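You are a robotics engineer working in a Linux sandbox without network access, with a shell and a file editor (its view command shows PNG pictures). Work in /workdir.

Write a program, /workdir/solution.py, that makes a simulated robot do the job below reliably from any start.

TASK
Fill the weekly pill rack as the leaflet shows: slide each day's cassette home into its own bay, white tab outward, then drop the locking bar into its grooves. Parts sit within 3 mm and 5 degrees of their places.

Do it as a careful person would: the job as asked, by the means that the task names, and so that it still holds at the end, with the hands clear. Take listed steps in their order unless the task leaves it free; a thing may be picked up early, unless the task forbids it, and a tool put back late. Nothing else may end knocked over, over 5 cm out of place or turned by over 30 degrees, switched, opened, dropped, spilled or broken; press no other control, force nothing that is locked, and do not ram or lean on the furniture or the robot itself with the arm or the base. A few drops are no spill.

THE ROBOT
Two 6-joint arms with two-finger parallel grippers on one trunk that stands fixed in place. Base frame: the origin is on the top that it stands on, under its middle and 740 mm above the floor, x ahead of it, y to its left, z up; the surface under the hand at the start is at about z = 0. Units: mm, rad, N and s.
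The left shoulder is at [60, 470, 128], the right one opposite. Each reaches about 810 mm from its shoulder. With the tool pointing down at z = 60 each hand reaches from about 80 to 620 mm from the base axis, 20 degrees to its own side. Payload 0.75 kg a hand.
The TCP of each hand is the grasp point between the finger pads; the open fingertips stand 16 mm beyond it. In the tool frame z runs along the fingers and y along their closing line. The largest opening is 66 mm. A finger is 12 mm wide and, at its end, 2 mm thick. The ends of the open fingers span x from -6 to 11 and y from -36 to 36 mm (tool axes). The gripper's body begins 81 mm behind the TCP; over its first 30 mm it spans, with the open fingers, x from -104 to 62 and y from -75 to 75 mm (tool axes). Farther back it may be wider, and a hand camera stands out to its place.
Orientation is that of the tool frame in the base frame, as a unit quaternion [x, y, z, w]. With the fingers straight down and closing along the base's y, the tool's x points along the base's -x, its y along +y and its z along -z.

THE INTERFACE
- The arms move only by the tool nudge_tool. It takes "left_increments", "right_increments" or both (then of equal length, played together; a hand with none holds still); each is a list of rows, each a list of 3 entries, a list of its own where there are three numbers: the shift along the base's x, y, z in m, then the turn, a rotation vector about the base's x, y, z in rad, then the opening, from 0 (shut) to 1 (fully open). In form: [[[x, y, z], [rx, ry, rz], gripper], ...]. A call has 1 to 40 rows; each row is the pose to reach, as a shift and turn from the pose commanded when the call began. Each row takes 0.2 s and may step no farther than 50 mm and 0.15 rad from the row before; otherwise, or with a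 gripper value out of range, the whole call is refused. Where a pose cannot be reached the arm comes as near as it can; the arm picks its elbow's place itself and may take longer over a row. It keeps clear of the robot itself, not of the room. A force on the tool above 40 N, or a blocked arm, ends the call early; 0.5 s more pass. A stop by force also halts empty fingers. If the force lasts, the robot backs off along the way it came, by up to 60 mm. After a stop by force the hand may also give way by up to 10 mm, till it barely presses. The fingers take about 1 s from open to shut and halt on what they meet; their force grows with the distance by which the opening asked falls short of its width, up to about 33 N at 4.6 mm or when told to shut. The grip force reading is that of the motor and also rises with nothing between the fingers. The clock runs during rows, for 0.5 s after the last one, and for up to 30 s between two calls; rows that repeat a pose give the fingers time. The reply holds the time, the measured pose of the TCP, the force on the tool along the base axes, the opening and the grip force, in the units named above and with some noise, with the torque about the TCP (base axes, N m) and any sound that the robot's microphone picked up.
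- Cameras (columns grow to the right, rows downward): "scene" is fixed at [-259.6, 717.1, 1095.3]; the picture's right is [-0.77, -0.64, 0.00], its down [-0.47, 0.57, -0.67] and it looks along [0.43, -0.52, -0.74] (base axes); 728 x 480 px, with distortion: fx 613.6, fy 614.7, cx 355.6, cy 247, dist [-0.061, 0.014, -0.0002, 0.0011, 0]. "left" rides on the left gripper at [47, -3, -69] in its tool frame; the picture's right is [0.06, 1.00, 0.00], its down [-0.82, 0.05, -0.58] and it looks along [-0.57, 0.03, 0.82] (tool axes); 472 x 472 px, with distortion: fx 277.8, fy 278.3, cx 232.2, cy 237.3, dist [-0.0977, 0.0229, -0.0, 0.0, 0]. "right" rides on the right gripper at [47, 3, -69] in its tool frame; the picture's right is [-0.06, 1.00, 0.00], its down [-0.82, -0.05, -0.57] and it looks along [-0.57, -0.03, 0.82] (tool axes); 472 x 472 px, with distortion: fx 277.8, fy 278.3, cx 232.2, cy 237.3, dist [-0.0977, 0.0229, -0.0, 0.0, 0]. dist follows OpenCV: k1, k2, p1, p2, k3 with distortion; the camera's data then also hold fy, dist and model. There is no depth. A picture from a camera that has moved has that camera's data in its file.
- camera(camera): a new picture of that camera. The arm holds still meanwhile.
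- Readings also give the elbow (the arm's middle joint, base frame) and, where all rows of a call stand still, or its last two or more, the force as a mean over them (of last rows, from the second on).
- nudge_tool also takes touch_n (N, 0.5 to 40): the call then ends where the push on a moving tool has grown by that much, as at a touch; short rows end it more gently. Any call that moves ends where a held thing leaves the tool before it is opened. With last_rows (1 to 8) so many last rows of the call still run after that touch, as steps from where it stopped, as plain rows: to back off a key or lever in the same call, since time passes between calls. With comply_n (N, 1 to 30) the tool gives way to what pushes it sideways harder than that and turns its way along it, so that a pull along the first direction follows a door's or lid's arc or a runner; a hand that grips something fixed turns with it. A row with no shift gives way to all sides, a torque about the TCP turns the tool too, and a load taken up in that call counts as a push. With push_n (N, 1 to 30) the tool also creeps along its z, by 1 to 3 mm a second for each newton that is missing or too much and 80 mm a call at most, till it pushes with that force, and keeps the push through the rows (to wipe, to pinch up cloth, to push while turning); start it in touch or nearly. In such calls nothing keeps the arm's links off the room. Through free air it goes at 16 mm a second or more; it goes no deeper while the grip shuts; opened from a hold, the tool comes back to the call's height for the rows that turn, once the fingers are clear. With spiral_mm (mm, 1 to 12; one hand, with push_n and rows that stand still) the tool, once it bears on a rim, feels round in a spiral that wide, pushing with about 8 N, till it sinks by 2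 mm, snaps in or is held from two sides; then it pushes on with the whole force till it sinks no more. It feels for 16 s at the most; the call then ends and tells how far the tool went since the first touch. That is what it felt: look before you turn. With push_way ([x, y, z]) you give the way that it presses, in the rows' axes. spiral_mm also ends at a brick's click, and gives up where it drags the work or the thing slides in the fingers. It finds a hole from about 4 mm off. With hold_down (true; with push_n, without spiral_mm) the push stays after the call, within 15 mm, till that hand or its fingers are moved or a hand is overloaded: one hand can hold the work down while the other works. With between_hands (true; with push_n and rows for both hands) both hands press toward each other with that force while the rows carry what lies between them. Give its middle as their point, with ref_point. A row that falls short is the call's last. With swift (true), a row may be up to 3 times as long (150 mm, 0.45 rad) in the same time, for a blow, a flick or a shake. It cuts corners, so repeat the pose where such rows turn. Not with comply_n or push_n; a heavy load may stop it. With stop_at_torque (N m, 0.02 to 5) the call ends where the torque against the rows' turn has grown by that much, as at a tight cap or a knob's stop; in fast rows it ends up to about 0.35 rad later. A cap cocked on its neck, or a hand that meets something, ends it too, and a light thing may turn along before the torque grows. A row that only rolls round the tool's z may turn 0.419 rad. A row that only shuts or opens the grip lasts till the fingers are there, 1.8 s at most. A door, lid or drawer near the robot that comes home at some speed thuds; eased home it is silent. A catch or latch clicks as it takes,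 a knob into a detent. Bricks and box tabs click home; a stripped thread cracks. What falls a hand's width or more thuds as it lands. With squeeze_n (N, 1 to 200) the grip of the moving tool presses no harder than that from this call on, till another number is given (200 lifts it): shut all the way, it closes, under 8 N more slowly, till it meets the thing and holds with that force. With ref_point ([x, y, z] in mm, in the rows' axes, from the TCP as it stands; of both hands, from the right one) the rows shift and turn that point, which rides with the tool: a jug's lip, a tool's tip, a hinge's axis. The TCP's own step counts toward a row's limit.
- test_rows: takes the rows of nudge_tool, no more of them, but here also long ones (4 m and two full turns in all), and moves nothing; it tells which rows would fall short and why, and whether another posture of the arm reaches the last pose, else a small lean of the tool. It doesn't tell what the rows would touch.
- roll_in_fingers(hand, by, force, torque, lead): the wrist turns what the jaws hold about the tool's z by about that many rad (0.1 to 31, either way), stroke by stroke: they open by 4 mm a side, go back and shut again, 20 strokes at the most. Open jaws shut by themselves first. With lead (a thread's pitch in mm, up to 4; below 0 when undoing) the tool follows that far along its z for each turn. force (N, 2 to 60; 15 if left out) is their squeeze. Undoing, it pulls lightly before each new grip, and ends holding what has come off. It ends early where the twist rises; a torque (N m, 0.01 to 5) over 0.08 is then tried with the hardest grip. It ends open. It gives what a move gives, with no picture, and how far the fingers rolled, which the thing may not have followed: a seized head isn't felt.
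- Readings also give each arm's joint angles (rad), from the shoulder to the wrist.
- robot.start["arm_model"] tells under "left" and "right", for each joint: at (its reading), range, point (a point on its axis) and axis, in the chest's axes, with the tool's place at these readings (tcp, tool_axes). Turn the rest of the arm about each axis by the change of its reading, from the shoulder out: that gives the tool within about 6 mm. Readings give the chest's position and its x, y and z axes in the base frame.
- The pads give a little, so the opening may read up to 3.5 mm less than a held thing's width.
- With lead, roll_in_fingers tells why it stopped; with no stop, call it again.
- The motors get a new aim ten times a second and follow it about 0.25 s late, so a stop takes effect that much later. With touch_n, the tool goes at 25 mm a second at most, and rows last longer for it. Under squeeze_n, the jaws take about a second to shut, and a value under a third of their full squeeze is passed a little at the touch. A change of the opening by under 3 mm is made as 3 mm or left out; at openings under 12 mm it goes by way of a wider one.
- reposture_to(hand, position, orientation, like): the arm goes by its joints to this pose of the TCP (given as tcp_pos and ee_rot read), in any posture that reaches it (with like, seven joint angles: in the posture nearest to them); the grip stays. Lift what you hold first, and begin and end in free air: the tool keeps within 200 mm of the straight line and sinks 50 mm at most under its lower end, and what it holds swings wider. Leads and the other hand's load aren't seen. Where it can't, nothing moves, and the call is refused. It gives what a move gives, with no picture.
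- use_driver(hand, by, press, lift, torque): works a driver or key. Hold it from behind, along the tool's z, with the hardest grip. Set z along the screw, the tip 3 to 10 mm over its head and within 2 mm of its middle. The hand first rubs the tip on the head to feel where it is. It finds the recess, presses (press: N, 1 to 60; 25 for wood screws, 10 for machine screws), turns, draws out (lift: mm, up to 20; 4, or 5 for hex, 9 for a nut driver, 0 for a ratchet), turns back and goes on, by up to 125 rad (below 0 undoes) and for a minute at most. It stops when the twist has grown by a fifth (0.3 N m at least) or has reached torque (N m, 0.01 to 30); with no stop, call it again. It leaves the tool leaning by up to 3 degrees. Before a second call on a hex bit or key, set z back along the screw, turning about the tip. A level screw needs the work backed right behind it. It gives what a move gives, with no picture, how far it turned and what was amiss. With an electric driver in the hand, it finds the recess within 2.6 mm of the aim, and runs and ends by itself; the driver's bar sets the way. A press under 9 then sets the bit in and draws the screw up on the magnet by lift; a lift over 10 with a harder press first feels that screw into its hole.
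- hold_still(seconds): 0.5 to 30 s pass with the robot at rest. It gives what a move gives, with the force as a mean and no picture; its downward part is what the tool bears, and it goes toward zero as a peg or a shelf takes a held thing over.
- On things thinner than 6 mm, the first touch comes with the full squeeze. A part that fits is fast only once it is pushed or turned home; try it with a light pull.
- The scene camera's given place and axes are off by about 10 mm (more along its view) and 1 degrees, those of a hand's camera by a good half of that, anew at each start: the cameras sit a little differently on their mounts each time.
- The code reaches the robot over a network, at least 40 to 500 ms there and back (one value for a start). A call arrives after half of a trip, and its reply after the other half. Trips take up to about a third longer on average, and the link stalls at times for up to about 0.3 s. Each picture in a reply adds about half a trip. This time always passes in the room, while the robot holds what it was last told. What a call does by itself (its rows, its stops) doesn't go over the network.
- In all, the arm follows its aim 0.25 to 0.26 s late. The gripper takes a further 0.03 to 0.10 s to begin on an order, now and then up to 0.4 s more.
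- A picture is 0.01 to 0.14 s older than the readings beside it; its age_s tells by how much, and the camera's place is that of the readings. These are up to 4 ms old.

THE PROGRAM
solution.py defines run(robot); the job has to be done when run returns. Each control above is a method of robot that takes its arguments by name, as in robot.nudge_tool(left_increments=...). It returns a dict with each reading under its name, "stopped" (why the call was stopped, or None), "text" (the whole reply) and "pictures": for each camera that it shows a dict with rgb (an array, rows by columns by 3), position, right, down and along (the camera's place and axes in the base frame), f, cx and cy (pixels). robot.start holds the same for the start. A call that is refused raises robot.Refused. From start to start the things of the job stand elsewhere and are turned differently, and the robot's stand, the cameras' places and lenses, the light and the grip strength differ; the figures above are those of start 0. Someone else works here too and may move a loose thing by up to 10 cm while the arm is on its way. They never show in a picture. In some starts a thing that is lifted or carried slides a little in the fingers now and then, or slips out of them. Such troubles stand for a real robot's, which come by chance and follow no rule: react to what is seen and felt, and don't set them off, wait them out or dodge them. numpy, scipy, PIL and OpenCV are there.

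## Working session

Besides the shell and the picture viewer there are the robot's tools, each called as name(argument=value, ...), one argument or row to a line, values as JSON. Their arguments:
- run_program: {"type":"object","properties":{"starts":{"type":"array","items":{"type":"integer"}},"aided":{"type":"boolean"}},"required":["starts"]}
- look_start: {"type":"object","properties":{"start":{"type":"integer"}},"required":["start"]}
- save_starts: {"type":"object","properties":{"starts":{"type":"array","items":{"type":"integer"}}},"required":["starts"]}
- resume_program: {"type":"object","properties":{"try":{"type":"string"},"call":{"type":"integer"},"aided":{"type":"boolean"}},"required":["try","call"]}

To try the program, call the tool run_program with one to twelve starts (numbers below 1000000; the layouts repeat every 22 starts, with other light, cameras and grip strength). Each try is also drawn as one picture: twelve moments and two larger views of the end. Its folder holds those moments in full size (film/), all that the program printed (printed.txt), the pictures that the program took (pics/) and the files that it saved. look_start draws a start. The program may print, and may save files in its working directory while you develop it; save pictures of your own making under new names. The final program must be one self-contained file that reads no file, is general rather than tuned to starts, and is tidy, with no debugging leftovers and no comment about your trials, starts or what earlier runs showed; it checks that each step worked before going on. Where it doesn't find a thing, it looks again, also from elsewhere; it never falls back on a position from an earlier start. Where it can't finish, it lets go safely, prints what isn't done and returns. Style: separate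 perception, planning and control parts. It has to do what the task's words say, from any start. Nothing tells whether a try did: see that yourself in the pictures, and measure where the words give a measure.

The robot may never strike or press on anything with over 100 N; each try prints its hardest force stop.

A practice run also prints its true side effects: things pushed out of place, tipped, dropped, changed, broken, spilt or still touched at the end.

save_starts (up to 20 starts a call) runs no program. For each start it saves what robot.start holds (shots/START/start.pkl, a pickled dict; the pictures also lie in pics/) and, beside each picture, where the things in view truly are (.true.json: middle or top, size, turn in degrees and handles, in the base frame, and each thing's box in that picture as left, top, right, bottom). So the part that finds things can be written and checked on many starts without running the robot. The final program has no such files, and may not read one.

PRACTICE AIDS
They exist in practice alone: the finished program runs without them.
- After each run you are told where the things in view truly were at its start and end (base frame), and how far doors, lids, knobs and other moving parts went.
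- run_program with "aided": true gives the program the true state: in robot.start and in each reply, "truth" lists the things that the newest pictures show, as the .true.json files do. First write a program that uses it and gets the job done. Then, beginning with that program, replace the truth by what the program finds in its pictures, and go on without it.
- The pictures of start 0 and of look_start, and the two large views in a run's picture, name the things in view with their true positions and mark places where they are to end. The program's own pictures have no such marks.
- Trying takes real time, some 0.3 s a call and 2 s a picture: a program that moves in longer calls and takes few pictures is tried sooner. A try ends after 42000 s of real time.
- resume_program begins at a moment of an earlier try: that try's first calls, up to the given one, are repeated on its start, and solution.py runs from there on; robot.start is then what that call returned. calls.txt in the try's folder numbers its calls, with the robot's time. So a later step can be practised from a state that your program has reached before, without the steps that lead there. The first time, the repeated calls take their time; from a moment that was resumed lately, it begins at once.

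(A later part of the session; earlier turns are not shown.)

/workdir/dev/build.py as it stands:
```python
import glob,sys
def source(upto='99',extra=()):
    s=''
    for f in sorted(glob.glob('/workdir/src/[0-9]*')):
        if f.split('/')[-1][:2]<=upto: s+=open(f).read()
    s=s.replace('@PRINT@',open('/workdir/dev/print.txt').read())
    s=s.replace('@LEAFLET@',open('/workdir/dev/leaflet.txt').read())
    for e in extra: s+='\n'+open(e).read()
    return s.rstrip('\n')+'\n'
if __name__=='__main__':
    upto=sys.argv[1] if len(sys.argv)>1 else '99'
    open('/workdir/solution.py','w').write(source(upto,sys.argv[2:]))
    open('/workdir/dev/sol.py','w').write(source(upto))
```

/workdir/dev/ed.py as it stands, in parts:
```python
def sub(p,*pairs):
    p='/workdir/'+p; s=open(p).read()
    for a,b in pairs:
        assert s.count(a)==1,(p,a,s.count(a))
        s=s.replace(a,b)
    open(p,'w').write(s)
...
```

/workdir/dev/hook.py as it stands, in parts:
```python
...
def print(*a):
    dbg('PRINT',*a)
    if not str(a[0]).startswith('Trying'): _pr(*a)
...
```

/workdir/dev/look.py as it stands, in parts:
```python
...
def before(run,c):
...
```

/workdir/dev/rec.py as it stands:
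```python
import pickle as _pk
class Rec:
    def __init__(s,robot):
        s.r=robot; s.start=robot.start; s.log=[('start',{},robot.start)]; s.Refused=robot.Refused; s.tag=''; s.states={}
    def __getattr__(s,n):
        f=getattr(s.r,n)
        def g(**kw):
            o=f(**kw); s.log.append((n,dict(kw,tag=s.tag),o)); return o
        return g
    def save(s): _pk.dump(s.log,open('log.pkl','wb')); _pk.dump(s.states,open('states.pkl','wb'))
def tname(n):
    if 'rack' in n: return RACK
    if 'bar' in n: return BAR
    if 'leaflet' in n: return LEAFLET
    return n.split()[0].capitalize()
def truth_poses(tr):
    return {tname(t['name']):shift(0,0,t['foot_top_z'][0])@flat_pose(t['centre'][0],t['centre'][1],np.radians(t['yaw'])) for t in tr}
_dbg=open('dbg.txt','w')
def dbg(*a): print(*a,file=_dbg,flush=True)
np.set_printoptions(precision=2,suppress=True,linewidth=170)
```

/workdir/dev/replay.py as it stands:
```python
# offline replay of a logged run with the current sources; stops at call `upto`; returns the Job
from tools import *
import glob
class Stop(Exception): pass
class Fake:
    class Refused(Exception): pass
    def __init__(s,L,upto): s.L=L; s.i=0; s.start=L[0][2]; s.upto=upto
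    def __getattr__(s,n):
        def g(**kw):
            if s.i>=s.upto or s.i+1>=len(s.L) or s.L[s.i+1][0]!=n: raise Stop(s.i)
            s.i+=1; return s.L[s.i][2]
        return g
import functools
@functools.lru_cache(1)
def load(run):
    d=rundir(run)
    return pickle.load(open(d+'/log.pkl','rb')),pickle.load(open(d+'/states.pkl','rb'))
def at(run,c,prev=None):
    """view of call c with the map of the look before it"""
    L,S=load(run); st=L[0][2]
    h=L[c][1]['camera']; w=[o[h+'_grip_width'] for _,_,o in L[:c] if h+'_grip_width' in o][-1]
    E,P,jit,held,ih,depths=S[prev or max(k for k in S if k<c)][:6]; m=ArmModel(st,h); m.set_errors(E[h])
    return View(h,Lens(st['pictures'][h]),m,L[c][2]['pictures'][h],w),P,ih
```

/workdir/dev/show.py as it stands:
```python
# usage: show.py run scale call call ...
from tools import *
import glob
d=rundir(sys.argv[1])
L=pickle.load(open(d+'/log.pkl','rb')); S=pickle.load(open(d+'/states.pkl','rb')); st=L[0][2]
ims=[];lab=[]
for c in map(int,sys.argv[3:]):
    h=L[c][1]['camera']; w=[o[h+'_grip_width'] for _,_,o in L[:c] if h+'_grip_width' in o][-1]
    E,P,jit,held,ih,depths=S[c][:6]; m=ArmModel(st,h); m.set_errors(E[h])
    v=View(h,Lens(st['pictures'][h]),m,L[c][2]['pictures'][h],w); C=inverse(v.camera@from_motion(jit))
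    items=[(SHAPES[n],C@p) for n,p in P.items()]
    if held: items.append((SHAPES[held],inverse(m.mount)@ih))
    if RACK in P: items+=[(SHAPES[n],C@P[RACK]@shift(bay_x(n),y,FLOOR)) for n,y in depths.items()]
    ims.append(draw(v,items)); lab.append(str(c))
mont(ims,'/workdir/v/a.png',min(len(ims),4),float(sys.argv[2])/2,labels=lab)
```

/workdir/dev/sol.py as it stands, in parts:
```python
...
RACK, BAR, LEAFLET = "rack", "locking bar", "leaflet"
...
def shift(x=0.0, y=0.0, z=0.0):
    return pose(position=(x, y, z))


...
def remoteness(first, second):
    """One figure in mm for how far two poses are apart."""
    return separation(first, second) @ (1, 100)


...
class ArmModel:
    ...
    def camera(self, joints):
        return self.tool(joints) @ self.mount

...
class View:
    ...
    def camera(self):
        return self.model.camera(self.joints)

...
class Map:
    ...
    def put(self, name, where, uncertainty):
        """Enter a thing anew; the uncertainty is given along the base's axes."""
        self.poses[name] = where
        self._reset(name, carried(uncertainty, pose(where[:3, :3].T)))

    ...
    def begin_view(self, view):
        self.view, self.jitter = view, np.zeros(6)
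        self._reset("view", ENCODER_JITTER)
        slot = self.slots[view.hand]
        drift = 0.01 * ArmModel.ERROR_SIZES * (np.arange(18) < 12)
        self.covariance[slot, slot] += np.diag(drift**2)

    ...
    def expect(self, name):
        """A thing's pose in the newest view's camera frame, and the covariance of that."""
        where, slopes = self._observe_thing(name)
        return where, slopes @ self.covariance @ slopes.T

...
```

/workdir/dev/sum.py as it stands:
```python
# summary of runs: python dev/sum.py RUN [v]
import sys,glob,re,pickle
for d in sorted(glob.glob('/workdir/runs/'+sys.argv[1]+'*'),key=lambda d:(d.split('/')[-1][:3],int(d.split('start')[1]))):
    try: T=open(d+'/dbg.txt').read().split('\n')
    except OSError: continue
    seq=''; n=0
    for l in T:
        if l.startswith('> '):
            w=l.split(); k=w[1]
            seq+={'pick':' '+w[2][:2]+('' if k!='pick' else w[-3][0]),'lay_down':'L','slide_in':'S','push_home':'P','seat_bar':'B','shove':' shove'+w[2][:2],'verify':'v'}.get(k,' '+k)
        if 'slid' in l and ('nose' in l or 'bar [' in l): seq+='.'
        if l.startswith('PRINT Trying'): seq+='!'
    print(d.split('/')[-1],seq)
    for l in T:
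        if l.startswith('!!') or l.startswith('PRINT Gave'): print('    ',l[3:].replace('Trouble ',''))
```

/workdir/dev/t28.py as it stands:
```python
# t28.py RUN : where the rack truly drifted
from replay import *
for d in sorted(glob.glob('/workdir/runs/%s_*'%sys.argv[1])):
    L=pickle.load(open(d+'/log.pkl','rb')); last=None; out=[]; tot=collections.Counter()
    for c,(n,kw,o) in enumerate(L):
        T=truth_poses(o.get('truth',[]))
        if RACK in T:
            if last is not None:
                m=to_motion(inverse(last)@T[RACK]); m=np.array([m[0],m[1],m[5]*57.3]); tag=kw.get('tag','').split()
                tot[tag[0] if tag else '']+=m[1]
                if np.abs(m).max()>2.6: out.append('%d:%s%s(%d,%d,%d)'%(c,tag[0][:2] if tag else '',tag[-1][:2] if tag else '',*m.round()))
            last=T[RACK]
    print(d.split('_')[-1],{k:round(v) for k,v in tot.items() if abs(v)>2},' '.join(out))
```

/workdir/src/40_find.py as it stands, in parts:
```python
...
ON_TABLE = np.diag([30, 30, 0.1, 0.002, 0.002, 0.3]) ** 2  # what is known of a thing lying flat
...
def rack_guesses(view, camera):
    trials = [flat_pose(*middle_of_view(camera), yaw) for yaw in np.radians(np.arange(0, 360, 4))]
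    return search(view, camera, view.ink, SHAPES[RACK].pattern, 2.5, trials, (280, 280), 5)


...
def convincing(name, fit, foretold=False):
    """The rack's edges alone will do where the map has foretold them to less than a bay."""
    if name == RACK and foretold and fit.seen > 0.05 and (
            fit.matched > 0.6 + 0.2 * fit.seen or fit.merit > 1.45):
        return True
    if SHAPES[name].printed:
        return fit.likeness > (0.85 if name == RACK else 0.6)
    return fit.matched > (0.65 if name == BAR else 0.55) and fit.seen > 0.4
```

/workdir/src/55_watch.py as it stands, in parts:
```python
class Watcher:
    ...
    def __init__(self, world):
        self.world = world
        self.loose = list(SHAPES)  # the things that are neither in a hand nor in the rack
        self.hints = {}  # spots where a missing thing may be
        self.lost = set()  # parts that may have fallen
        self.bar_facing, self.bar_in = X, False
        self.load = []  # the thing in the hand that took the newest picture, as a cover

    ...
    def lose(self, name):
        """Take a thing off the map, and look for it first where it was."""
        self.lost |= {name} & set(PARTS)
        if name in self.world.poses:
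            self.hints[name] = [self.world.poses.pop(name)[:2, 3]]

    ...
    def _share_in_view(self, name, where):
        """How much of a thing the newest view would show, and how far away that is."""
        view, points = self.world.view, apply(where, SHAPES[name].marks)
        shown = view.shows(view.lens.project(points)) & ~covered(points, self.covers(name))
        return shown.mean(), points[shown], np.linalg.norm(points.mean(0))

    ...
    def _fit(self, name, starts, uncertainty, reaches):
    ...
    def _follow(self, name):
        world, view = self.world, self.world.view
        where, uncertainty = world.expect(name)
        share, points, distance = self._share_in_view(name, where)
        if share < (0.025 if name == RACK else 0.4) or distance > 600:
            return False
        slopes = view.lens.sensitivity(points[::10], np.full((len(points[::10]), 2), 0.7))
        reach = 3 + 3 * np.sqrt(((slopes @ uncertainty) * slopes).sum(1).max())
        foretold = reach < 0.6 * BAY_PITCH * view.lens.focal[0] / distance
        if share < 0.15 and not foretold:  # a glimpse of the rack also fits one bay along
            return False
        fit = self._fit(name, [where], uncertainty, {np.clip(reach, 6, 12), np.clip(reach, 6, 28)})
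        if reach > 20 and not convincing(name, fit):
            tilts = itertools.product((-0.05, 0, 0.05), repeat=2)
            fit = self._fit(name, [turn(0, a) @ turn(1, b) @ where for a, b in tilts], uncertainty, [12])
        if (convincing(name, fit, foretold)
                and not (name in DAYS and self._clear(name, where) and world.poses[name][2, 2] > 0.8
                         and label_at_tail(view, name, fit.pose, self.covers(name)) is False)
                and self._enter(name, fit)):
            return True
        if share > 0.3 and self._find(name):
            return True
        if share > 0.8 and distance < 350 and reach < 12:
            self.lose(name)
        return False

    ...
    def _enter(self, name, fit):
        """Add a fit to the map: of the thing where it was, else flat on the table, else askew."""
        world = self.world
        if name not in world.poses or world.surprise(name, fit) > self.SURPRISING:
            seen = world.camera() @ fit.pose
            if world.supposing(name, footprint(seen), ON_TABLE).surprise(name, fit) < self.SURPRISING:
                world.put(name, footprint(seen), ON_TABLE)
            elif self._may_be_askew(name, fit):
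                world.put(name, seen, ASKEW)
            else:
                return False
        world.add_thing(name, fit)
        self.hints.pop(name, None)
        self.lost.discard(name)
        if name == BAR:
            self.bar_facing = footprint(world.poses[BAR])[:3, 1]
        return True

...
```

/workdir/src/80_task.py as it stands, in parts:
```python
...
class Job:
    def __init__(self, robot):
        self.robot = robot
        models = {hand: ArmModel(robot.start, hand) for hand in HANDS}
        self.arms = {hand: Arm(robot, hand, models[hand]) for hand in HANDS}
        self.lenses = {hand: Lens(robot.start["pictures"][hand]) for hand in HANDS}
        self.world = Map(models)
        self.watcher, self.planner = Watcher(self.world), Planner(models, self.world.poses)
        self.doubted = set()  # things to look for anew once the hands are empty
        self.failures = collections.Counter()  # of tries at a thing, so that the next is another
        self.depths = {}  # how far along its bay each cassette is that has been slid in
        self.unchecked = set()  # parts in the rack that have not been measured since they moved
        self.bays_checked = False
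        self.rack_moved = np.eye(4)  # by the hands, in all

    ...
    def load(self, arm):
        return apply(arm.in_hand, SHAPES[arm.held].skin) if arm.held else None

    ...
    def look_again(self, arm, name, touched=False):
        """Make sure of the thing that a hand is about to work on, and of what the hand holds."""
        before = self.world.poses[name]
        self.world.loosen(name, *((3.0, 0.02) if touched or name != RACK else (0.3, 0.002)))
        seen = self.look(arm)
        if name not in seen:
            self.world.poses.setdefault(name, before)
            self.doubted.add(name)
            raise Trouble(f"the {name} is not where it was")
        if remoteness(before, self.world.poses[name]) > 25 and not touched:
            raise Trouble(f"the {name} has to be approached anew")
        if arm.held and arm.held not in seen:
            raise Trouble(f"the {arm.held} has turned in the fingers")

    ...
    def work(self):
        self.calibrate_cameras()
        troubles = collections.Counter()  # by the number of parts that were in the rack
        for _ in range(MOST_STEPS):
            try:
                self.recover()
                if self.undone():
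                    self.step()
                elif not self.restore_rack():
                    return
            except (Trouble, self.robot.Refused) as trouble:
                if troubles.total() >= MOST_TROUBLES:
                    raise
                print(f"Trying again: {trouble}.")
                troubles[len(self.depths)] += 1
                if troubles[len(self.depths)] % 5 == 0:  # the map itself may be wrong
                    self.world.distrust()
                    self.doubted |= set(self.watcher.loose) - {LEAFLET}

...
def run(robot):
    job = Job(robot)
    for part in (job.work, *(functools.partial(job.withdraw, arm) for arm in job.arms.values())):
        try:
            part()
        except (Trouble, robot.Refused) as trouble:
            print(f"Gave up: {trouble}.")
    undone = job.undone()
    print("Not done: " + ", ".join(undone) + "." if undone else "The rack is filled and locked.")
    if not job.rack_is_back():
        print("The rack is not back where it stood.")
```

run_program(
  starts=[70,71,72,73,74,75,76,77,78,79,80,81],
  aided=true,
)

```text
start 70: the program ran to its end; ended at 860 s after 408 calls; force stops 0; side effects: none; picture: runs/024_start70/film.png
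truly, at the start (base frame, mm): weekly pill rack middle [219.0, -108.0, 16.0], turned 169.0 degrees; monday pill cassette middle [151.0, -341.0, 11.0], turned -89.0 degrees; tuesday pill cassette middle [172.0, 237.0, 11.0], turned -20.0 degrees; wednesday pill cassette middle [327.0, -246.0, 11.0], turned -79.0 degrees; thursday pill cassette middle [521.0, 165.0, 11.0], turned 80.0 degrees; friday pill cassette middle [302.0, -392.0, 11.0], turned 81.0 degrees; saturday pill cassette middle [290.0, 59.0, 11.0], turned 166.0 degrees; sunday pill cassette middle [463.0, -185.0, 11.0], turned -165.0 degrees; locking bar middle [382.0, 192.0, 22.0], turned -80.0 degrees; leaflet middle [622.0, -110.0, 133.0], turned -89.0 degrees
truly, at the end (base frame, mm): weekly pill rack middle [215.0, -128.0, 16.0], turned 170.0 degrees; monday pill cassette middle [309.0, -152.0, 17.0], turned 170.0 degrees; tuesday pill cassette middle [277.0, -146.0, 17.0], turned 170.0 degrees; wednesday pill cassette middle [245.0, -141.0, 17.0], turned 170.0 degrees; thursday pill cassette middle [214.0, -136.0, 17.0], turned 170.0 degrees; friday pill cassette middle [182.0, -130.0, 17.0], turned 170.0 degrees; saturday pill cassette middle [150.0, -125.0, 17.0], turned 170.0 degrees; sunday pill cassette middle [118.0, -119.0, 17.0], turned 170.0 degrees; locking bar middle [225.0, -74.0, 28.0], turned 170.0 degrees
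The rack is filled and locked.

start 71: the program ran to its end; ended at 950 s after 393 calls; force stops 0; side effects: none; picture: runs/024_start71/film.png
truly, at the start (base frame, mm): weekly pill rack middle [284.0, -60.0, 16.0], turned 174.0 degrees; monday pill cassette middle [234.0, -397.0, 11.0], turned -100.0 degrees; tuesday pill cassette middle [179.0, 263.0, 11.0], turned 110.0 degrees; wednesday pill cassette middle [438.0, -449.0, 11.0], turned 76.0 degrees; thursday pill cassette middle [262.0, 73.0, 11.0], turned -92.0 degrees; friday pill cassette middle [312.0, -263.0, 11.0], turned -131.0 degrees; saturday pill cassette middle [248.0, 160.0, 11.0], turned 93.0 degrees; sunday pill cassette middle [559.0, -332.0, 11.0], turned -58.0 degrees; locking bar middle [358.0, 158.0, 22.0], turned -91.0 degrees; leaflet middle [565.0, -28.0, 133.0], turned -99.0 degrees
truly, at the end (base frame, mm): weekly pill rack middle [283.0, -68.0, 16.0], turned 175.0 degrees; monday pill cassette middle [379.0, -85.0, 17.0], turned 175.0 degrees; tuesday pill cassette middle [346.0, -82.0, 17.0], turned 175.0 degrees; wednesday pill cassette middle [315.0, -79.0, 17.0], turned 175.0 degrees; thursday pill cassette middle [283.0, -76.0, 17.0], turned 175.0 degrees; friday pill cassette middle [251.0, -73.0, 17.0], turned 175.0 degrees; saturday pill cassette middle [219.0, -70.0, 17.0], turned 175.0 degrees; sunday pill cassette middle [187.0, -67.0, 17.0], turned 175.0 degrees; locking bar middle [289.0, -14.0, 28.0], turned 175.0 degrees
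The rack is filled and locked.

start 72: the program ran to its end; ended at 784 s after 338 calls; force stops 0; side effects: none; picture: runs/024_start72/film.png
truly, at the start (base frame, mm): weekly pill rack middle [397.0, -191.0, 16.0], turned -80.0 degrees; monday pill cassette middle [292.0, -533.0, 11.0], turned 124.0 degrees; tuesday pill cassette middle [292.0, 47.0, 11.0], turned 31.0 degrees; wednesday pill cassette middle [177.0, -301.0, 11.0], turned 88.0 degrees; thursday pill cassette middle [157.0, -93.0, 11.0], turned 84.0 degrees; friday pill cassette middle [231.0, -425.0, 11.0], turned -94.0 degrees; saturday pill cassette middle [165.0, 131.0, 11.0], turned -59.0 degrees; sunday pill cassette middle [371.0, -420.0, 11.0], turned 38.0 degrees; locking bar middle [433.0, 94.0, 22.0], turned -74.0 degrees; leaflet middle [617.0, -69.0, 133.0], turned -94.0 degrees
truly, at the end (base frame, mm): weekly pill rack middle [410.0, -189.0, 16.0], turned -79.0 degrees; monday pill cassette middle [398.0, -93.0, 17.0], turned -79.0 degrees; tuesday pill cassette middle [405.0, -125.0, 17.0], turned -79.0 degrees; wednesday pill cassette middle [411.0, -156.0, 17.0], turned -79.0 degrees; thursday pill cassette middle [417.0, -187.0, 17.0], turned -79.0 degrees; friday pill cassette middle [423.0, -218.0, 17.0], turned -79.0 degrees; saturday pill cassette middle [429.0, -250.0, 17.0], turned -79.0 degrees; sunday pill cassette middle [436.0, -282.0, 17.0], turned -79.0 degrees; locking bar middle [356.0, -199.0, 28.0], turned -79.0 degrees
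The rack is filled and locked.

start 73: the program ran to its end; ended at 732 s after 343 calls; force stops 0; side effects: none; picture: runs/024_start73/film.png
truly, at the start (base frame, mm): weekly pill rack middle [409.0, -102.0, 16.0], turned -98.0 degrees; monday pill cassette middle [463.0, -385.0, 11.0], turned 168.0 degrees; tuesday pill cassette middle [324.0, 232.0, 11.0], turned -38.0 degrees; wednesday pill cassette middle [225.0, -225.0, 11.0], turned 158.0 degrees; thursday pill cassette middle [142.0, -95.0, 11.0], turned 124.0 degrees; friday pill cassette middle [372.0, -331.0, 11.0], turned 155.0 degrees; saturday pill cassette middle [247.0, 43.0, 11.0], turned -119.0 degrees; sunday pill cassette middle [235.0, -510.0, 11.0], turned -116.0 degrees; locking bar middle [486.0, 208.0, 22.0], turned -81.0 degrees; leaflet middle [619.0, -159.0, 133.0], turned -92.0 degrees
truly, at the end (base frame, mm): weekly pill rack middle [419.0, -100.0, 16.0], turned -97.0 degrees; monday pill cassette middle [438.0, -5.0, 17.0], turned -97.0 degrees; tuesday pill cassette middle [435.0, -37.0, 17.0], turned -97.0 degrees; locking bar middle [365.0, -93.0, 28.0], turned -97.0 degrees
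The rack is filled and locked.

start 74: the program ran to its end; ended at 747 s after 354 calls; force stops 0; side effects: none; picture: runs/024_start74/film.png
truly, at the start (base frame, mm): weekly pill rack middle [403.0, -122.0, 16.0], turned -90.0 degrees; monday pill cassette middle [239.0, -89.0, 11.0], turned 89.0 degrees; tuesday pill cassette middle [228.0, 257.0, 11.0], turned 42.0 degrees; wednesday pill cassette middle [243.0, -210.0, 11.0], turned -7.0 degrees; thursday pill cassette middle [532.0, 163.0, 11.0], turned 4.0 degrees; friday pill cassette middle [284.0, -361.0, 11.0], turned 32.0 degrees; saturday pill cassette middle [155.0, -6.0, 11.0], turned 67.0 degrees; sunday pill cassette middle [379.0, -378.0, 11.0], turned 14.0 degrees; locking bar middle [345.0, 202.0, 22.0], turned -67.0 degrees; leaflet middle [609.0, -178.0, 133.0], turned -89.0 degrees
truly, at the end (base frame, mm): weekly pill rack middle [414.0, -121.0, 16.0], turned -89.0 degrees; monday pill cassette middle [421.0, -24.0, 17.0], turned -89.0 degrees; friday pill cassette middle [423.0, -153.0, 17.0], turned -89.0 degrees; saturday pill cassette middle [423.0, -185.0, 17.0], turned -89.0 degrees; sunday pill cassette middle [423.0, -217.0, 17.0], turned -89.0 degrees; locking bar middle [360.0, -122.0, 28.0], turned -89.0 degrees; leaflet middle [609.0, -178.0, 133.0], turned -89.0 degrees
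The rack is filled and locked.

start 75: the program crashed; ended at 823 s after 301 calls; force stops 0; side effects: pw thursday is still touched; picture: runs/024_start75/film.png
truly, at the start (base frame, mm): weekly pill rack middle [343.0, -141.0, 16.0], turned 179.0 degrees; monday pill cassette middle [402.0, -397.0, 11.0], turned -104.0 degrees; tuesday pill cassette middle [314.0, 255.0, 11.0], turned -81.0 degrees; wednesday pill cassette middle [360.0, -565.0, 11.0], turned 8.0 degrees; thursday pill cassette middle [309.0, 25.0, 11.0], turned 155.0 degrees; friday pill cassette middle [198.0, -400.0, 11.0], turned -149.0 degrees; saturday pill cassette middle [167.0, 153.0, 11.0], turned 53.0 degrees; sunday pill cassette middle [325.0, -320.0, 11.0], turned 92.0 degrees; locking bar middle [447.0, 194.0, 22.0], turned -67.0 degrees; leaflet middle [598.0, -158.0, 133.0], turned -86.0 degrees
truly, at the end (base frame, mm): weekly pill rack middle [340.0, -171.0, 16.0], turned 177.0 degrees; monday pill cassette middle [436.0, -184.0, 17.0], turned 177.0 degrees; tuesday pill cassette middle [404.0, -182.0, 17.0], turned 177.0 degrees; wednesday pill cassette middle [372.0, -180.0, 17.0], turned 177.0 degrees; thursday pill cassette middle [318.0, 22.0, 11.0], turned 178.0 degrees; friday pill cassette middle [198.0, -400.0, 11.0], turned -149.0 degrees; saturday pill cassette middle [167.0, 153.0, 11.0], turned 53.0 degrees; sunday pill cassette middle [325.0, -320.0, 11.0], turned 92.0 degrees; locking bar middle [447.0, 194.0, 22.0], turned -67.0 degrees; leaflet middle [598.0, -158.0, 133.0], turned -86.0 degrees
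Traceback (most recent call last):
  File "solution.py", line 2569, in run
    try: _run0(robot)
         ~~~~~^^^^^^^
  File "solution.py", line 2491, in run
    part()
    ~~~~^^
  File "solution.py", line 2466, in work
    self.step()
    ~~~~~~~~~^^
  File "solution.py", line 2445, in step
    elif arm := self.fetch(name):
                ~~~~~~~~~~^^^^^^
  File "solution.py", line 2201, in fetch
    self.pick(name, hand, grasp)
    ~~~~~~~~~^^^^^^^^^^^^^^^^^^^
  File "solution.py", line 2525, in g
    try: return f(self,*a,**k)
                ~^^^^^^^^^^^^^
  File "solution.py", line 2143, in pick
    free = self.planner.way_out(apply(arm.tool, self.load(arm))) @ arm.tool
           ~~~~~~~~~~~~~~~~~~~~^^^^^^^^^^^^^^^^^^^^^^^^^^^^^^^^^
  File "solution.py", line 1748, in way_out
    rack = self.poses[RACK]
           ~~~~~~~~~~^^^^^^
KeyError: 'rack'

start 76: the program ran to its end; ended at 1045 s after 414 calls; force stops 0; side effects: none; picture: runs/024_start76/film.png
truly, at the start (base frame, mm): weekly pill rack middle [284.0, -86.0, 16.0], turned 142.0 degrees; monday pill cassette middle [229.0, -382.0, 11.0], turned -81.0 degrees; tuesday pill cassette middle [269.0, 123.0, 11.0], turned 144.0 degrees; wednesday pill cassette middle [191.0, -299.0, 11.0], turned 56.0 degrees; thursday pill cassette middle [445.0, 173.0, 11.0], turned -120.0 degrees; friday pill cassette middle [227.0, -522.0, 11.0], turned -125.0 degrees; saturday pill cassette middle [105.0, 138.0, 11.0], turned -92.0 degrees; sunday pill cassette middle [373.0, -396.0, 11.0], turned -45.0 degrees; locking bar middle [350.0, 189.0, 22.0], turned -92.0 degrees; leaflet middle [576.0, -144.0, 133.0], turned -91.0 degrees
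truly, at the end (base frame, mm): weekly pill rack middle [303.0, -63.0, 16.0], turned 150.0 degrees; monday pill cassette middle [382.0, -118.0, 17.0], turned 150.0 degrees; tuesday pill cassette middle [355.0, -102.0, 17.0], turned 150.0 degrees; wednesday pill cassette middle [327.0, -86.0, 17.0], turned 150.0 degrees; thursday pill cassette middle [300.0, -70.0, 17.0], turned 150.0 degrees; friday pill cassette middle [272.0, -54.0, 17.0], turned 150.0 degrees; saturday pill cassette middle [244.0, -38.0, 17.0], turned 150.0 degrees; sunday pill cassette middle [216.0, -22.0, 17.0], turned 150.0 degrees; locking bar middle [331.0, -16.0, 28.0], turned 150.0 degrees; leaflet middle [576.0, -144.0, 133.0], turned -91.0 degrees
The rack is filled and locked.

start 77: the program ran to its end; ended at 809 s after 371 calls; force stops 0; side effects: none; picture: runs/024_start77/film.png
truly, at the start (base frame, mm): weekly pill rack middle [295.0, -144.0, 16.0], turned -163.0 degrees; monday pill cassette middle [114.0, -327.0, 11.0], turned -100.0 degrees; tuesday pill cassette middle [234.0, 277.0, 11.0], turned 52.0 degrees; wednesday pill cassette middle [277.0, -310.0, 11.0], turned 87.0 degrees; thursday pill cassette middle [213.0, 78.0, 11.0], turned 17.0 degrees; friday pill cassette middle [486.0, -433.0, 11.0], turned 132.0 degrees; saturday pill cassette middle [327.0, 79.0, 11.0], turned -146.0 degrees; sunday pill cassette middle [397.0, -344.0, 11.0], turned 4.0 degrees; locking bar middle [406.0, 106.0, 22.0], turned -84.0 degrees; leaflet middle [577.0, -11.0, 133.0], turned -92.0 degrees
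truly, at the end (base frame, mm): weekly pill rack middle [296.0, -162.0, 16.0], turned -164.0 degrees; monday pill cassette middle [391.0, -143.0, 17.0], turned -164.0 degrees; tuesday pill cassette middle [360.0, -151.0, 17.0], turned -164.0 degrees; wednesday pill cassette middle [330.0, -160.0, 17.0], turned -164.0 degrees; friday pill cassette middle [268.0, -178.0, 17.0], turned -164.0 degrees; saturday pill cassette middle [236.0, -187.0, 17.0], turned -164.0 degrees; sunday pill cassette middle [206.0, -195.0, 17.0], turned -164.0 degrees; locking bar middle [281.0, -108.0, 28.0], turned -164.0 degrees
The rack is filled and locked.

start 78: the program ran to its end; ended at 766 s after 358 calls; force stops 0; side effects: none; picture: runs/024_start78/film.png
truly, at the start (base frame, mm): weekly pill rack middle [383.0, -153.0, 16.0], turned -89.0 degrees; monday pill cassette middle [84.0, -294.0, 11.0], turned -93.0 degrees; tuesday pill cassette middle [107.0, 109.0, 11.0], turned -157.0 degrees; wednesday pill cassette middle [234.0, -151.0, 11.0], turned 69.0 degrees; thursday pill cassette middle [194.0, -33.0, 11.0], turned 28.0 degrees; friday pill cassette middle [398.0, -486.0, 11.0], turned -92.0 degrees; saturday pill cassette middle [426.0, 149.0, 11.0], turned 169.0 degrees; sunday pill cassette middle [427.0, -407.0, 11.0], turned -112.0 degrees; locking bar middle [317.0, 198.0, 22.0], turned -94.0 degrees; leaflet middle [596.0, -93.0, 133.0], turned -96.0 degrees
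truly, at the end (base frame, mm): weekly pill rack middle [396.0, -154.0, 16.0], turned -87.0 degrees; monday pill cassette middle [398.0, -57.0, 17.0], turned -87.0 degrees; tuesday pill cassette middle [400.0, -89.0, 17.0], turned -87.0 degrees; friday pill cassette middle [406.0, -185.0, 17.0], turned -87.0 degrees; saturday pill cassette middle [408.0, -218.0, 17.0], turned -87.0 degrees; sunday pill cassette middle [410.0, -249.0, 17.0], turned -87.0 degrees; locking bar middle [341.0, -157.0, 28.0], turned -86.0 degrees
The rack is filled and locked.

start 79: the program ran to its end; ended at 1048 s after 444 calls; force stops 0; side effects: none; picture: runs/024_start79/film.png
truly, at the start (base frame, mm): weekly pill rack middle [279.0, -45.0, 16.0], turned 134.0 degrees; monday pill cassette middle [284.0, -321.0, 11.0], turned 112.0 degrees; tuesday pill cassette middle [187.0, 243.0, 11.0], turned -10.0 degrees; wednesday pill cassette middle [167.0, -233.0, 11.0], turned -103.0 degrees; thursday pill cassette middle [563.0, 242.0, 11.0], turned -12.0 degrees; friday pill cassette middle [354.0, -482.0, 11.0], turned 162.0 degrees; saturday pill cassette middle [311.0, 201.0, 11.0], turned -79.0 degrees; sunday pill cassette middle [466.0, -385.0, 11.0], turned -113.0 degrees; locking bar middle [414.0, 274.0, 22.0], turned -90.0 degrees; leaflet middle [565.0, -60.0, 133.0], turned -82.0 degrees
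truly, at the end (base frame, mm): weekly pill rack middle [271.0, -45.0, 16.0], turned 139.0 degrees; tuesday pill cassette middle [314.0, -93.0, 17.0], turned 138.0 degrees; wednesday pill cassette middle [290.0, -72.0, 17.0], turned 138.0 degrees; thursday pill cassette middle [266.0, -51.0, 17.0], turned 139.0 degrees; friday pill cassette middle [242.0, -30.0, 17.0], turned 138.0 degrees; saturday pill cassette middle [218.0, -8.0, 17.0], turned 139.0 degrees; locking bar middle [307.0, -4.0, 28.0], turned 139.0 degrees
The rack is filled and locked.

start 80: the program ran to its end; ended at 894 s after 372 calls; force stops 0; side effects: none; picture: runs/024_start80/film.png
truly, at the start (base frame, mm): weekly pill rack middle [410.0, -99.0, 16.0], turned -93.0 degrees; monday pill cassette middle [351.0, -456.0, 11.0], turned -144.0 degrees; tuesday pill cassette middle [197.0, 9.0, 11.0], turned -165.0 degrees; wednesday pill cassette middle [238.0, -301.0, 11.0], turned 76.0 degrees; thursday pill cassette middle [296.0, -3.0, 11.0], turned -5.0 degrees; friday pill cassette middle [189.0, -126.0, 11.0], turned 39.0 degrees; saturday pill cassette middle [207.0, 214.0, 11.0], turned -49.0 degrees; sunday pill cassette middle [456.0, -306.0, 11.0], turned 118.0 degrees; locking bar middle [388.0, 227.0, 22.0], turned -110.0 degrees; leaflet middle [616.0, -1.0, 133.0], turned -93.0 degrees
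truly, at the end (base frame, mm): weekly pill rack middle [428.0, -95.0, 16.0], turned -91.0 degrees; monday pill cassette middle [437.0, 1.0, 17.0], turned -91.0 degrees; tuesday pill cassette middle [437.0, -31.0, 17.0], turned -91.0 degrees; wednesday pill cassette middle [436.0, -63.0, 17.0], turned -91.0 degrees; thursday pill cassette middle [435.0, -96.0, 17.0], turned -91.0 degrees; friday pill cassette middle [435.0, -127.0, 17.0], turned -91.0 degrees; saturday pill cassette middle [434.0, -160.0, 17.0], turned -91.0 degrees; sunday pill cassette middle [434.0, -192.0, 17.0], turned -91.0 degrees; locking bar middle [373.0, -94.0, 28.0], turned -91.0 degrees
The rack is filled and locked.

start 81: the program ran to its end; ended at 1315 s after 531 calls; force stops 0; side effects: none; picture: runs/024_start81/film.png
truly, at the start (base frame, mm): weekly pill rack middle [366.0, -175.0, 16.0], turned 90.0 degrees; monday pill cassette middle [292.0, -403.0, 11.0], turned -108.0 degrees; tuesday pill cassette middle [510.0, 232.0, 11.0], turned -38.0 degrees; wednesday pill cassette middle [161.0, -160.0, 11.0], turned -103.0 degrees; thursday pill cassette middle [177.0, 41.0, 11.0], turned 54.0 degrees; friday pill cassette middle [250.0, -512.0, 11.0], turned -53.0 degrees; saturday pill cassette middle [131.0, 169.0, 11.0], turned -51.0 degrees; sunday pill cassette middle [435.0, -406.0, 11.0], turned -171.0 degrees; locking bar middle [390.0, 145.0, 22.0], turned -82.0 degrees; leaflet middle [613.0, -82.0, 133.0], turned -90.0 degrees
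truly, at the end (base frame, mm): weekly pill rack middle [359.0, -175.0, 16.0], turned 90.0 degrees; locking bar middle [414.0, -176.0, 28.0], turned 90.0 degrees
The rack is filled and locked.
```

```bash
cd /workdir; python dev/sum.py 024 | grep -v "^024.*[^!]*$^" | sed -E 's/[A-Z][a-z][lr]S\.{3,4}Pv //g' | cut -c1-170; grep -c LOST runs/024*/dbg.txt | tr '\n' ' '; tail -22 runs/024_start75/dbg.txt | grep -v swing | cut -c1-130; cd dev; python t28.py 024 | sed -E 's/[0-9]+:sh[^ ]*//g'
```

```text
024_start70  SalL MorL MorS.....Pv FrrL SurL SulS...Pvvvvvvvv lolB......
024_start71  lolL MorL ThlL SurL SulS...Pvvvvvvvv lolB....
024_start72  Tur! SurS...Pvvvvvvvv lolL lorB......
     the Tuesday is not where it was call 67
024_start73  SarL SurS...Pvvvvvvvv lolL lorB......
024_start74  MorS.....Pv TulL ThlL SurS...Pvvvvvvvv lolL lorB...
024_start75  shovera MorS......PvPv TulL TurS......P!vPvPv WerS!L ThlL Thr
     the rack is not where it was call 147
     the rack is not where it was call 206
024_start76  shovera shovera Wer! WerL SurL SulS...Pvvvvvvvv lolB...... shoverav
     the Wednesday has to be approached anew call 143
024_start77  SalL MorL ThrS...P!vPv SurS...Pvvvvvvvv lolB......
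     the fingers met something before a push call 198
024_start78  ThrL WerS.....Pv FrrS......Pv SalL SarS......Pv Sur! SurS...Pvvvvvvvv lolL lorB......
     the Sunday has to be approached anew call 273
024_start79  shovera MorS...PvPv TulL TurS...PvPv WerS...PvPv ThlS...PvPv Sur! SurS.....Pvvvvvvvv lolB...... shoverav
     the Sunday has to be approached anew call 332
024_start80  ThrL SalL Sur! SurS...Pvvvvvvvv lolL lorB......
     the fingers did not close on the Sunday call 263
024_start81  shovera MorS...PvPv TulL Tur! TulL TurS...PvPv WerS...PvPv ThrS...PvPv FrrS......PvPv SalL SarS....PvPv SurS...PvPvvvvvvvv lolL lorB......v shoverav
     the Tuesday has to be approached anew call 115
runs/024_start70/dbg.txt:0 runs/024_start71/dbg.txt:0 runs/024_start72/dbg.txt:0 runs/024_start73/dbg.txt:0 runs/024_start74/dbg.txt:0 runs/024_start75/dbg.txt:1 runs/024_start76/dbg.txt:0 runs/024_start77/dbg.txt:0 runs/024_start78/dbg.txt:0 runs/024_start79/dbg.txt:0 runs/024_start80/dbg.txt:0 runs/024_start81/dbg.txt:0   depth Wednesday -65.8 rack [ 340.4 -172.6] 177.1
> push_home Wednesday call 263
  look#266 l rac,Sun,Fri
> verify Wednesday call 274
  look#277 r rac,Sun,Fri
  depth Wednesday 7.4 rack [ 340.9 -174.8] 176.4
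> pick Thursday left  call 277
  look#281 l rac,Sun,Thu
> lay_down left  call 287
  look#289 l rac,Sun,Thu slid [-0.2  0.7  0.1 12.5 -0.5  3.2]
  look#294 l rac,Sun,Fri,Thu
> pick Thursday right  call 294
  look#297 r Fri,Thu LOST {'rack'}
start70 {'slide_in': 8, 'push_home': 12} 194:slTh(-2,3,0)
start71 {'push_home': 7} 
start72 {'slide_in': 4, 'push_home': 9} 
start73 {'slide_in': 5, 'push_home': 4} 
start74 {'slide_in': 5, 'push_home': 7} 
start75 {'shove': 21, 'slide_in': 5, 'push_home': 4}  
start76 {'shove': -39, 'slide_in': 6, 'push_home': 8}      
start77 {'slide_in': 8, 'push_home': 11} 168:puWe(0,3,-1)
start78 {'slide_in': 5, 'push_home': 8} 
start79 {'shove': -10, 'slide_in': 5, 'push_home': 10}  
start80 {'slide_in': 7, 'push_home': 11} 282:slSu(-3,2,1)
start81 {'slide_in': 3, 'push_home': 7}    
```

```bash
cd /workdir/dev && sed -n '/call 147/,/call 263/p' ../runs/024_start75/dbg.txt | grep -v swing | sed -E 's/slid \[[^]]*\]//' | cut -c1-90 | head -42; for c in 147 206 297; do python look.py 024.75 $c ih | grep -A1 -m2 rack | cut -c1-100; done; python show.py 024.75 .8 147 206 297
```

```text
!! Trouble the rack is not where it was call 147
PRINT Trying again: the rack is not where it was.
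  look#149 r Sun,loc
  look#151 r lea,Sun
  look#153 r lea,Sun,Thu
  look#155 r Sat,Sun
  look#157 r Wed,lea,Sun,Fri
  look#159 r Fri,Sun
  look#161 r Wed,Fri,Sun
  look#163 r Sat,Sun
  look#166 l rac,Thu,Sat,lea,loc
> verify Tuesday call 166
  look#169 r Wed,rac,Sun,Fri
  depth Tuesday -67.2 rack [ 342.2 -170.4] 177.0
> push_home Tuesday call 169
  look#171 r Wed,rac,Sun,Fri
> verify Tuesday call 179
  look#182 r Wed,rac,Sun,Fri
  depth Tuesday 5.5 rack [ 342.2 -171. ] 176.8
> push_home Tuesday call 182
  look#184 r Wed,rac,Sun,Fri
> verify Tuesday call 192
  look#195 r Wed,rac,Sun,Fri
  depth Tuesday 7.3 rack [ 342.5 -171.2] 176.8
> pick Wednesday right  call 195
  look#198 r Wed,Fri,Sun
> slide_in right Wednesday call 203
  look#206 r Wed,Sun,Thu 
!! Trouble the rack is not where it was call 206
PRINT Trying again: the rack is not where it was.
> lay_down right  call 206
  look#209 r Wed,Sun 
  look#214 r Wed,Fri,Sun
  look#216 r Sun,loc
  look#218 r lea,Sun
  look#220 r lea,Sun,Thu
  look#222 r Sun
  look#224 r Wed,lea,Sun,Fri
  look#226 r Fri,Sun
  look#228 r Wed,Fri,Sun
  look#230 r Sat,Sun
  look#233 l rac,Thu,Sat,lea,loc
  rack r6 seen 0.53 m 0.65 like 0.76 [-0.6  0.4 -0.3  4.6  7.1 10. ]
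  rack r10 seen 0.72 m 0.17 like 0.46 [  0.7   0.8  -0.5 -10.3  -0.4  -2.8]
  rack r20 seen 0.72 m 0.17 like 0.41 [-1.8  1.8 -0.8 -4.6  2.1  7.6]
  rack r6 seen 0.14 m 0.57 like 0.77 [ 0.1 -0.3  0.   5.2  3.5 -1.4]
  Thur r12 seen 0.48 m 0.76 like 0.00 [  0.   -0.4  -0.4  -3.1 -12.9  -3.2]
  rack r6 seen 0.78 m 0.69 like 0.68 [-0.1 -0.4  0.1 -0.1  1.1 -0. ]
  rack r10 seen 0.44 m 0.16 like 0.27 [  0.3  -8.2  -6.   -6.3  28.7 -31.8]
  rack r20 seen 0.45 m 0.05 like 0.26 [  1.3  -6.   -4.3   0.5  53.3 -64.3]
```

View /workdir/v/a.png

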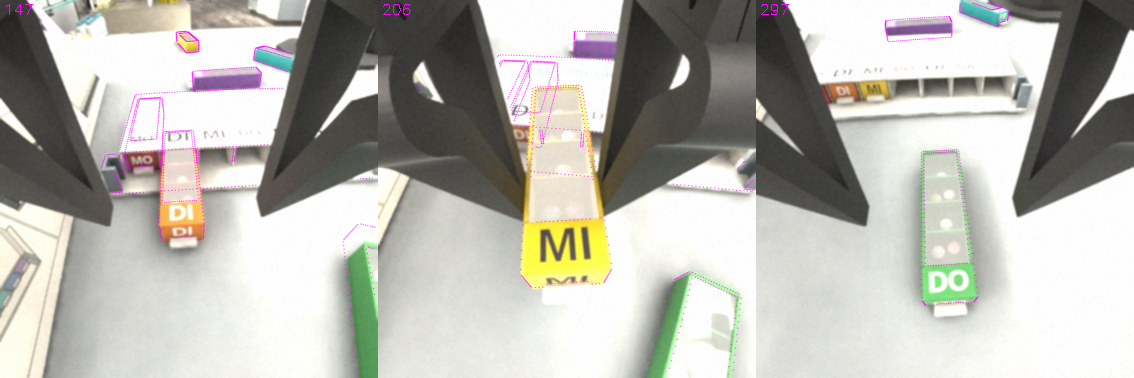

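```bash
cd /workdir && python - <<'E'
import sys; sys.path.insert(0,'dev')
from ed import *
sub('src/55_watch.py',
("""        self.lost = set()  # parts""","""        self.doubted = set()  # things to look for anew once the hands are empty
        self.lost = set()  # parts"""),
("""reach < 12:
            self.lose(name)""","""reach < 12:
            self.doubted.add(name)"""),
("""        self.lost.discard(name)
""","""        self.lost.discard(name)
        self.doubted.discard(name)
"""))
sub('src/80_task.py',("""        self.doubted = set()  # things to look for anew once the hands are empty
""",""),("""            self.world.poses.setdefault(name, before)
""",""),
("""            except (Trouble, self.robot.Refused) as trouble:""","""            except (Trouble, self.robot.Refused, LookupError, ValueError) as trouble:"""),
("""        except (Trouble, robot.Refused) as trouble:
""","""        except Exception as trouble:  # whatever happens, the hands are still to be cleared
"""))
s=open('src/80_task.py').read().replace('self.doubted','self.watcher.doubted'); open('src/80_task.py','w').write(s)
sub('src/40_find.py',("or fit.merit > 1.45):","or fit.matched > 0.5 and fit.likeness > 0.62):"))
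E
python dev/build.py 99 dev/rec.py dev/hook.py; cd dev; cat > t31.py <<'E'
# t31.py RUN : rack fits at the true pose and one bay off, and whether the search finds it
from look import *
from multiprocessing import Pool
run=sys.argv[1]; L,S=load(run); cs=sorted(S)
def one(c):
    n=min((k for k in cs if RACK in S[k][1] and k>=c),default=cs[-2])
    W,wa,v,held,ih=before(run,c)
    if held or v.hand!=sys.argv[2]: return
    W.put(RACK,S[n][1][RACK],ON_TABLE/200); W.begin_view(v); where,U=W.expect(RACK); share,pts,dist=wa._share_in_view(RACK,where)
    if share<.3: return
    r=[]
    for x in (0,-32,32): f=wa._fit(RACK,[where@shift(x)],U,[12]); r+=[f.matched,f.likeness]
    true=W.poses.pop(RACK); g=[remoteness(true,q)<25 for q in rack_guesses(v,W.camera())]
    return [c,share,dist,r[0],r[1],max(r[2],r[4]),max(r[3],r[5]),any(g)]
with Pool(2) as p: A=np.array([r for r in p.map(one,[c for c in cs if c>30][::int(sys.argv[3])]) if r])
print(len(A),'true m',np.percentile(A[:,3],[0,10,50]),'like',np.percentile(A[:,4],[0,10,25,50]),'false m',np.percentile(A[:,5],[50,100]),'like',np.percentile(A[:,6],[50,90,100]),'guessed',A[:,7].mean().round(2))
print([(int(a[0]),round(float(a[4]),2),int(a[7])) for a in A if a[4]<.86])
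E
python t31.py 024.75 right 1; python show.py 024.75 .8 151 155 163
```

```text
40 true m [0.19 0.33 0.59] like [-0.09  0.06  0.11  0.71] false m [0.29 0.7 ] like [0.19 0.5  0.55] guessed 0.2
[(31, 0.86, 1), (41, 0.78, 0), (43, 0.66, 0), (45, 0.44, 0), (47, 0.2, 0), (49, -0.09, 0), (51, 0.03, 0), (55, 0.04, 0), (145, 0.82, 0), (147, 0.77, 0), (149, 0.78, 0), (151, 0.37, 0), (153, 0.77, 0), (155, 0.06, 0), (157, 0.02, 0), (159, 0.11, 0), (163, 0.14, 0), (169, 0.83, 1), (171, 0.79, 0), (182, 0.86, 1), (198, 0.11, 0), (214, 0.18, 0), (216, 0.74, 0), (218, 0.56, 0), (220, 0.77, 0), (222, 0.07, 0), (224, 0.17, 0), (226, 0.08, 0), (230, 0.06, 0), (236, 0.11, 0), (263, 0.83, 1), (277, 0.86, 1), (297, 0.68, 0)]
```

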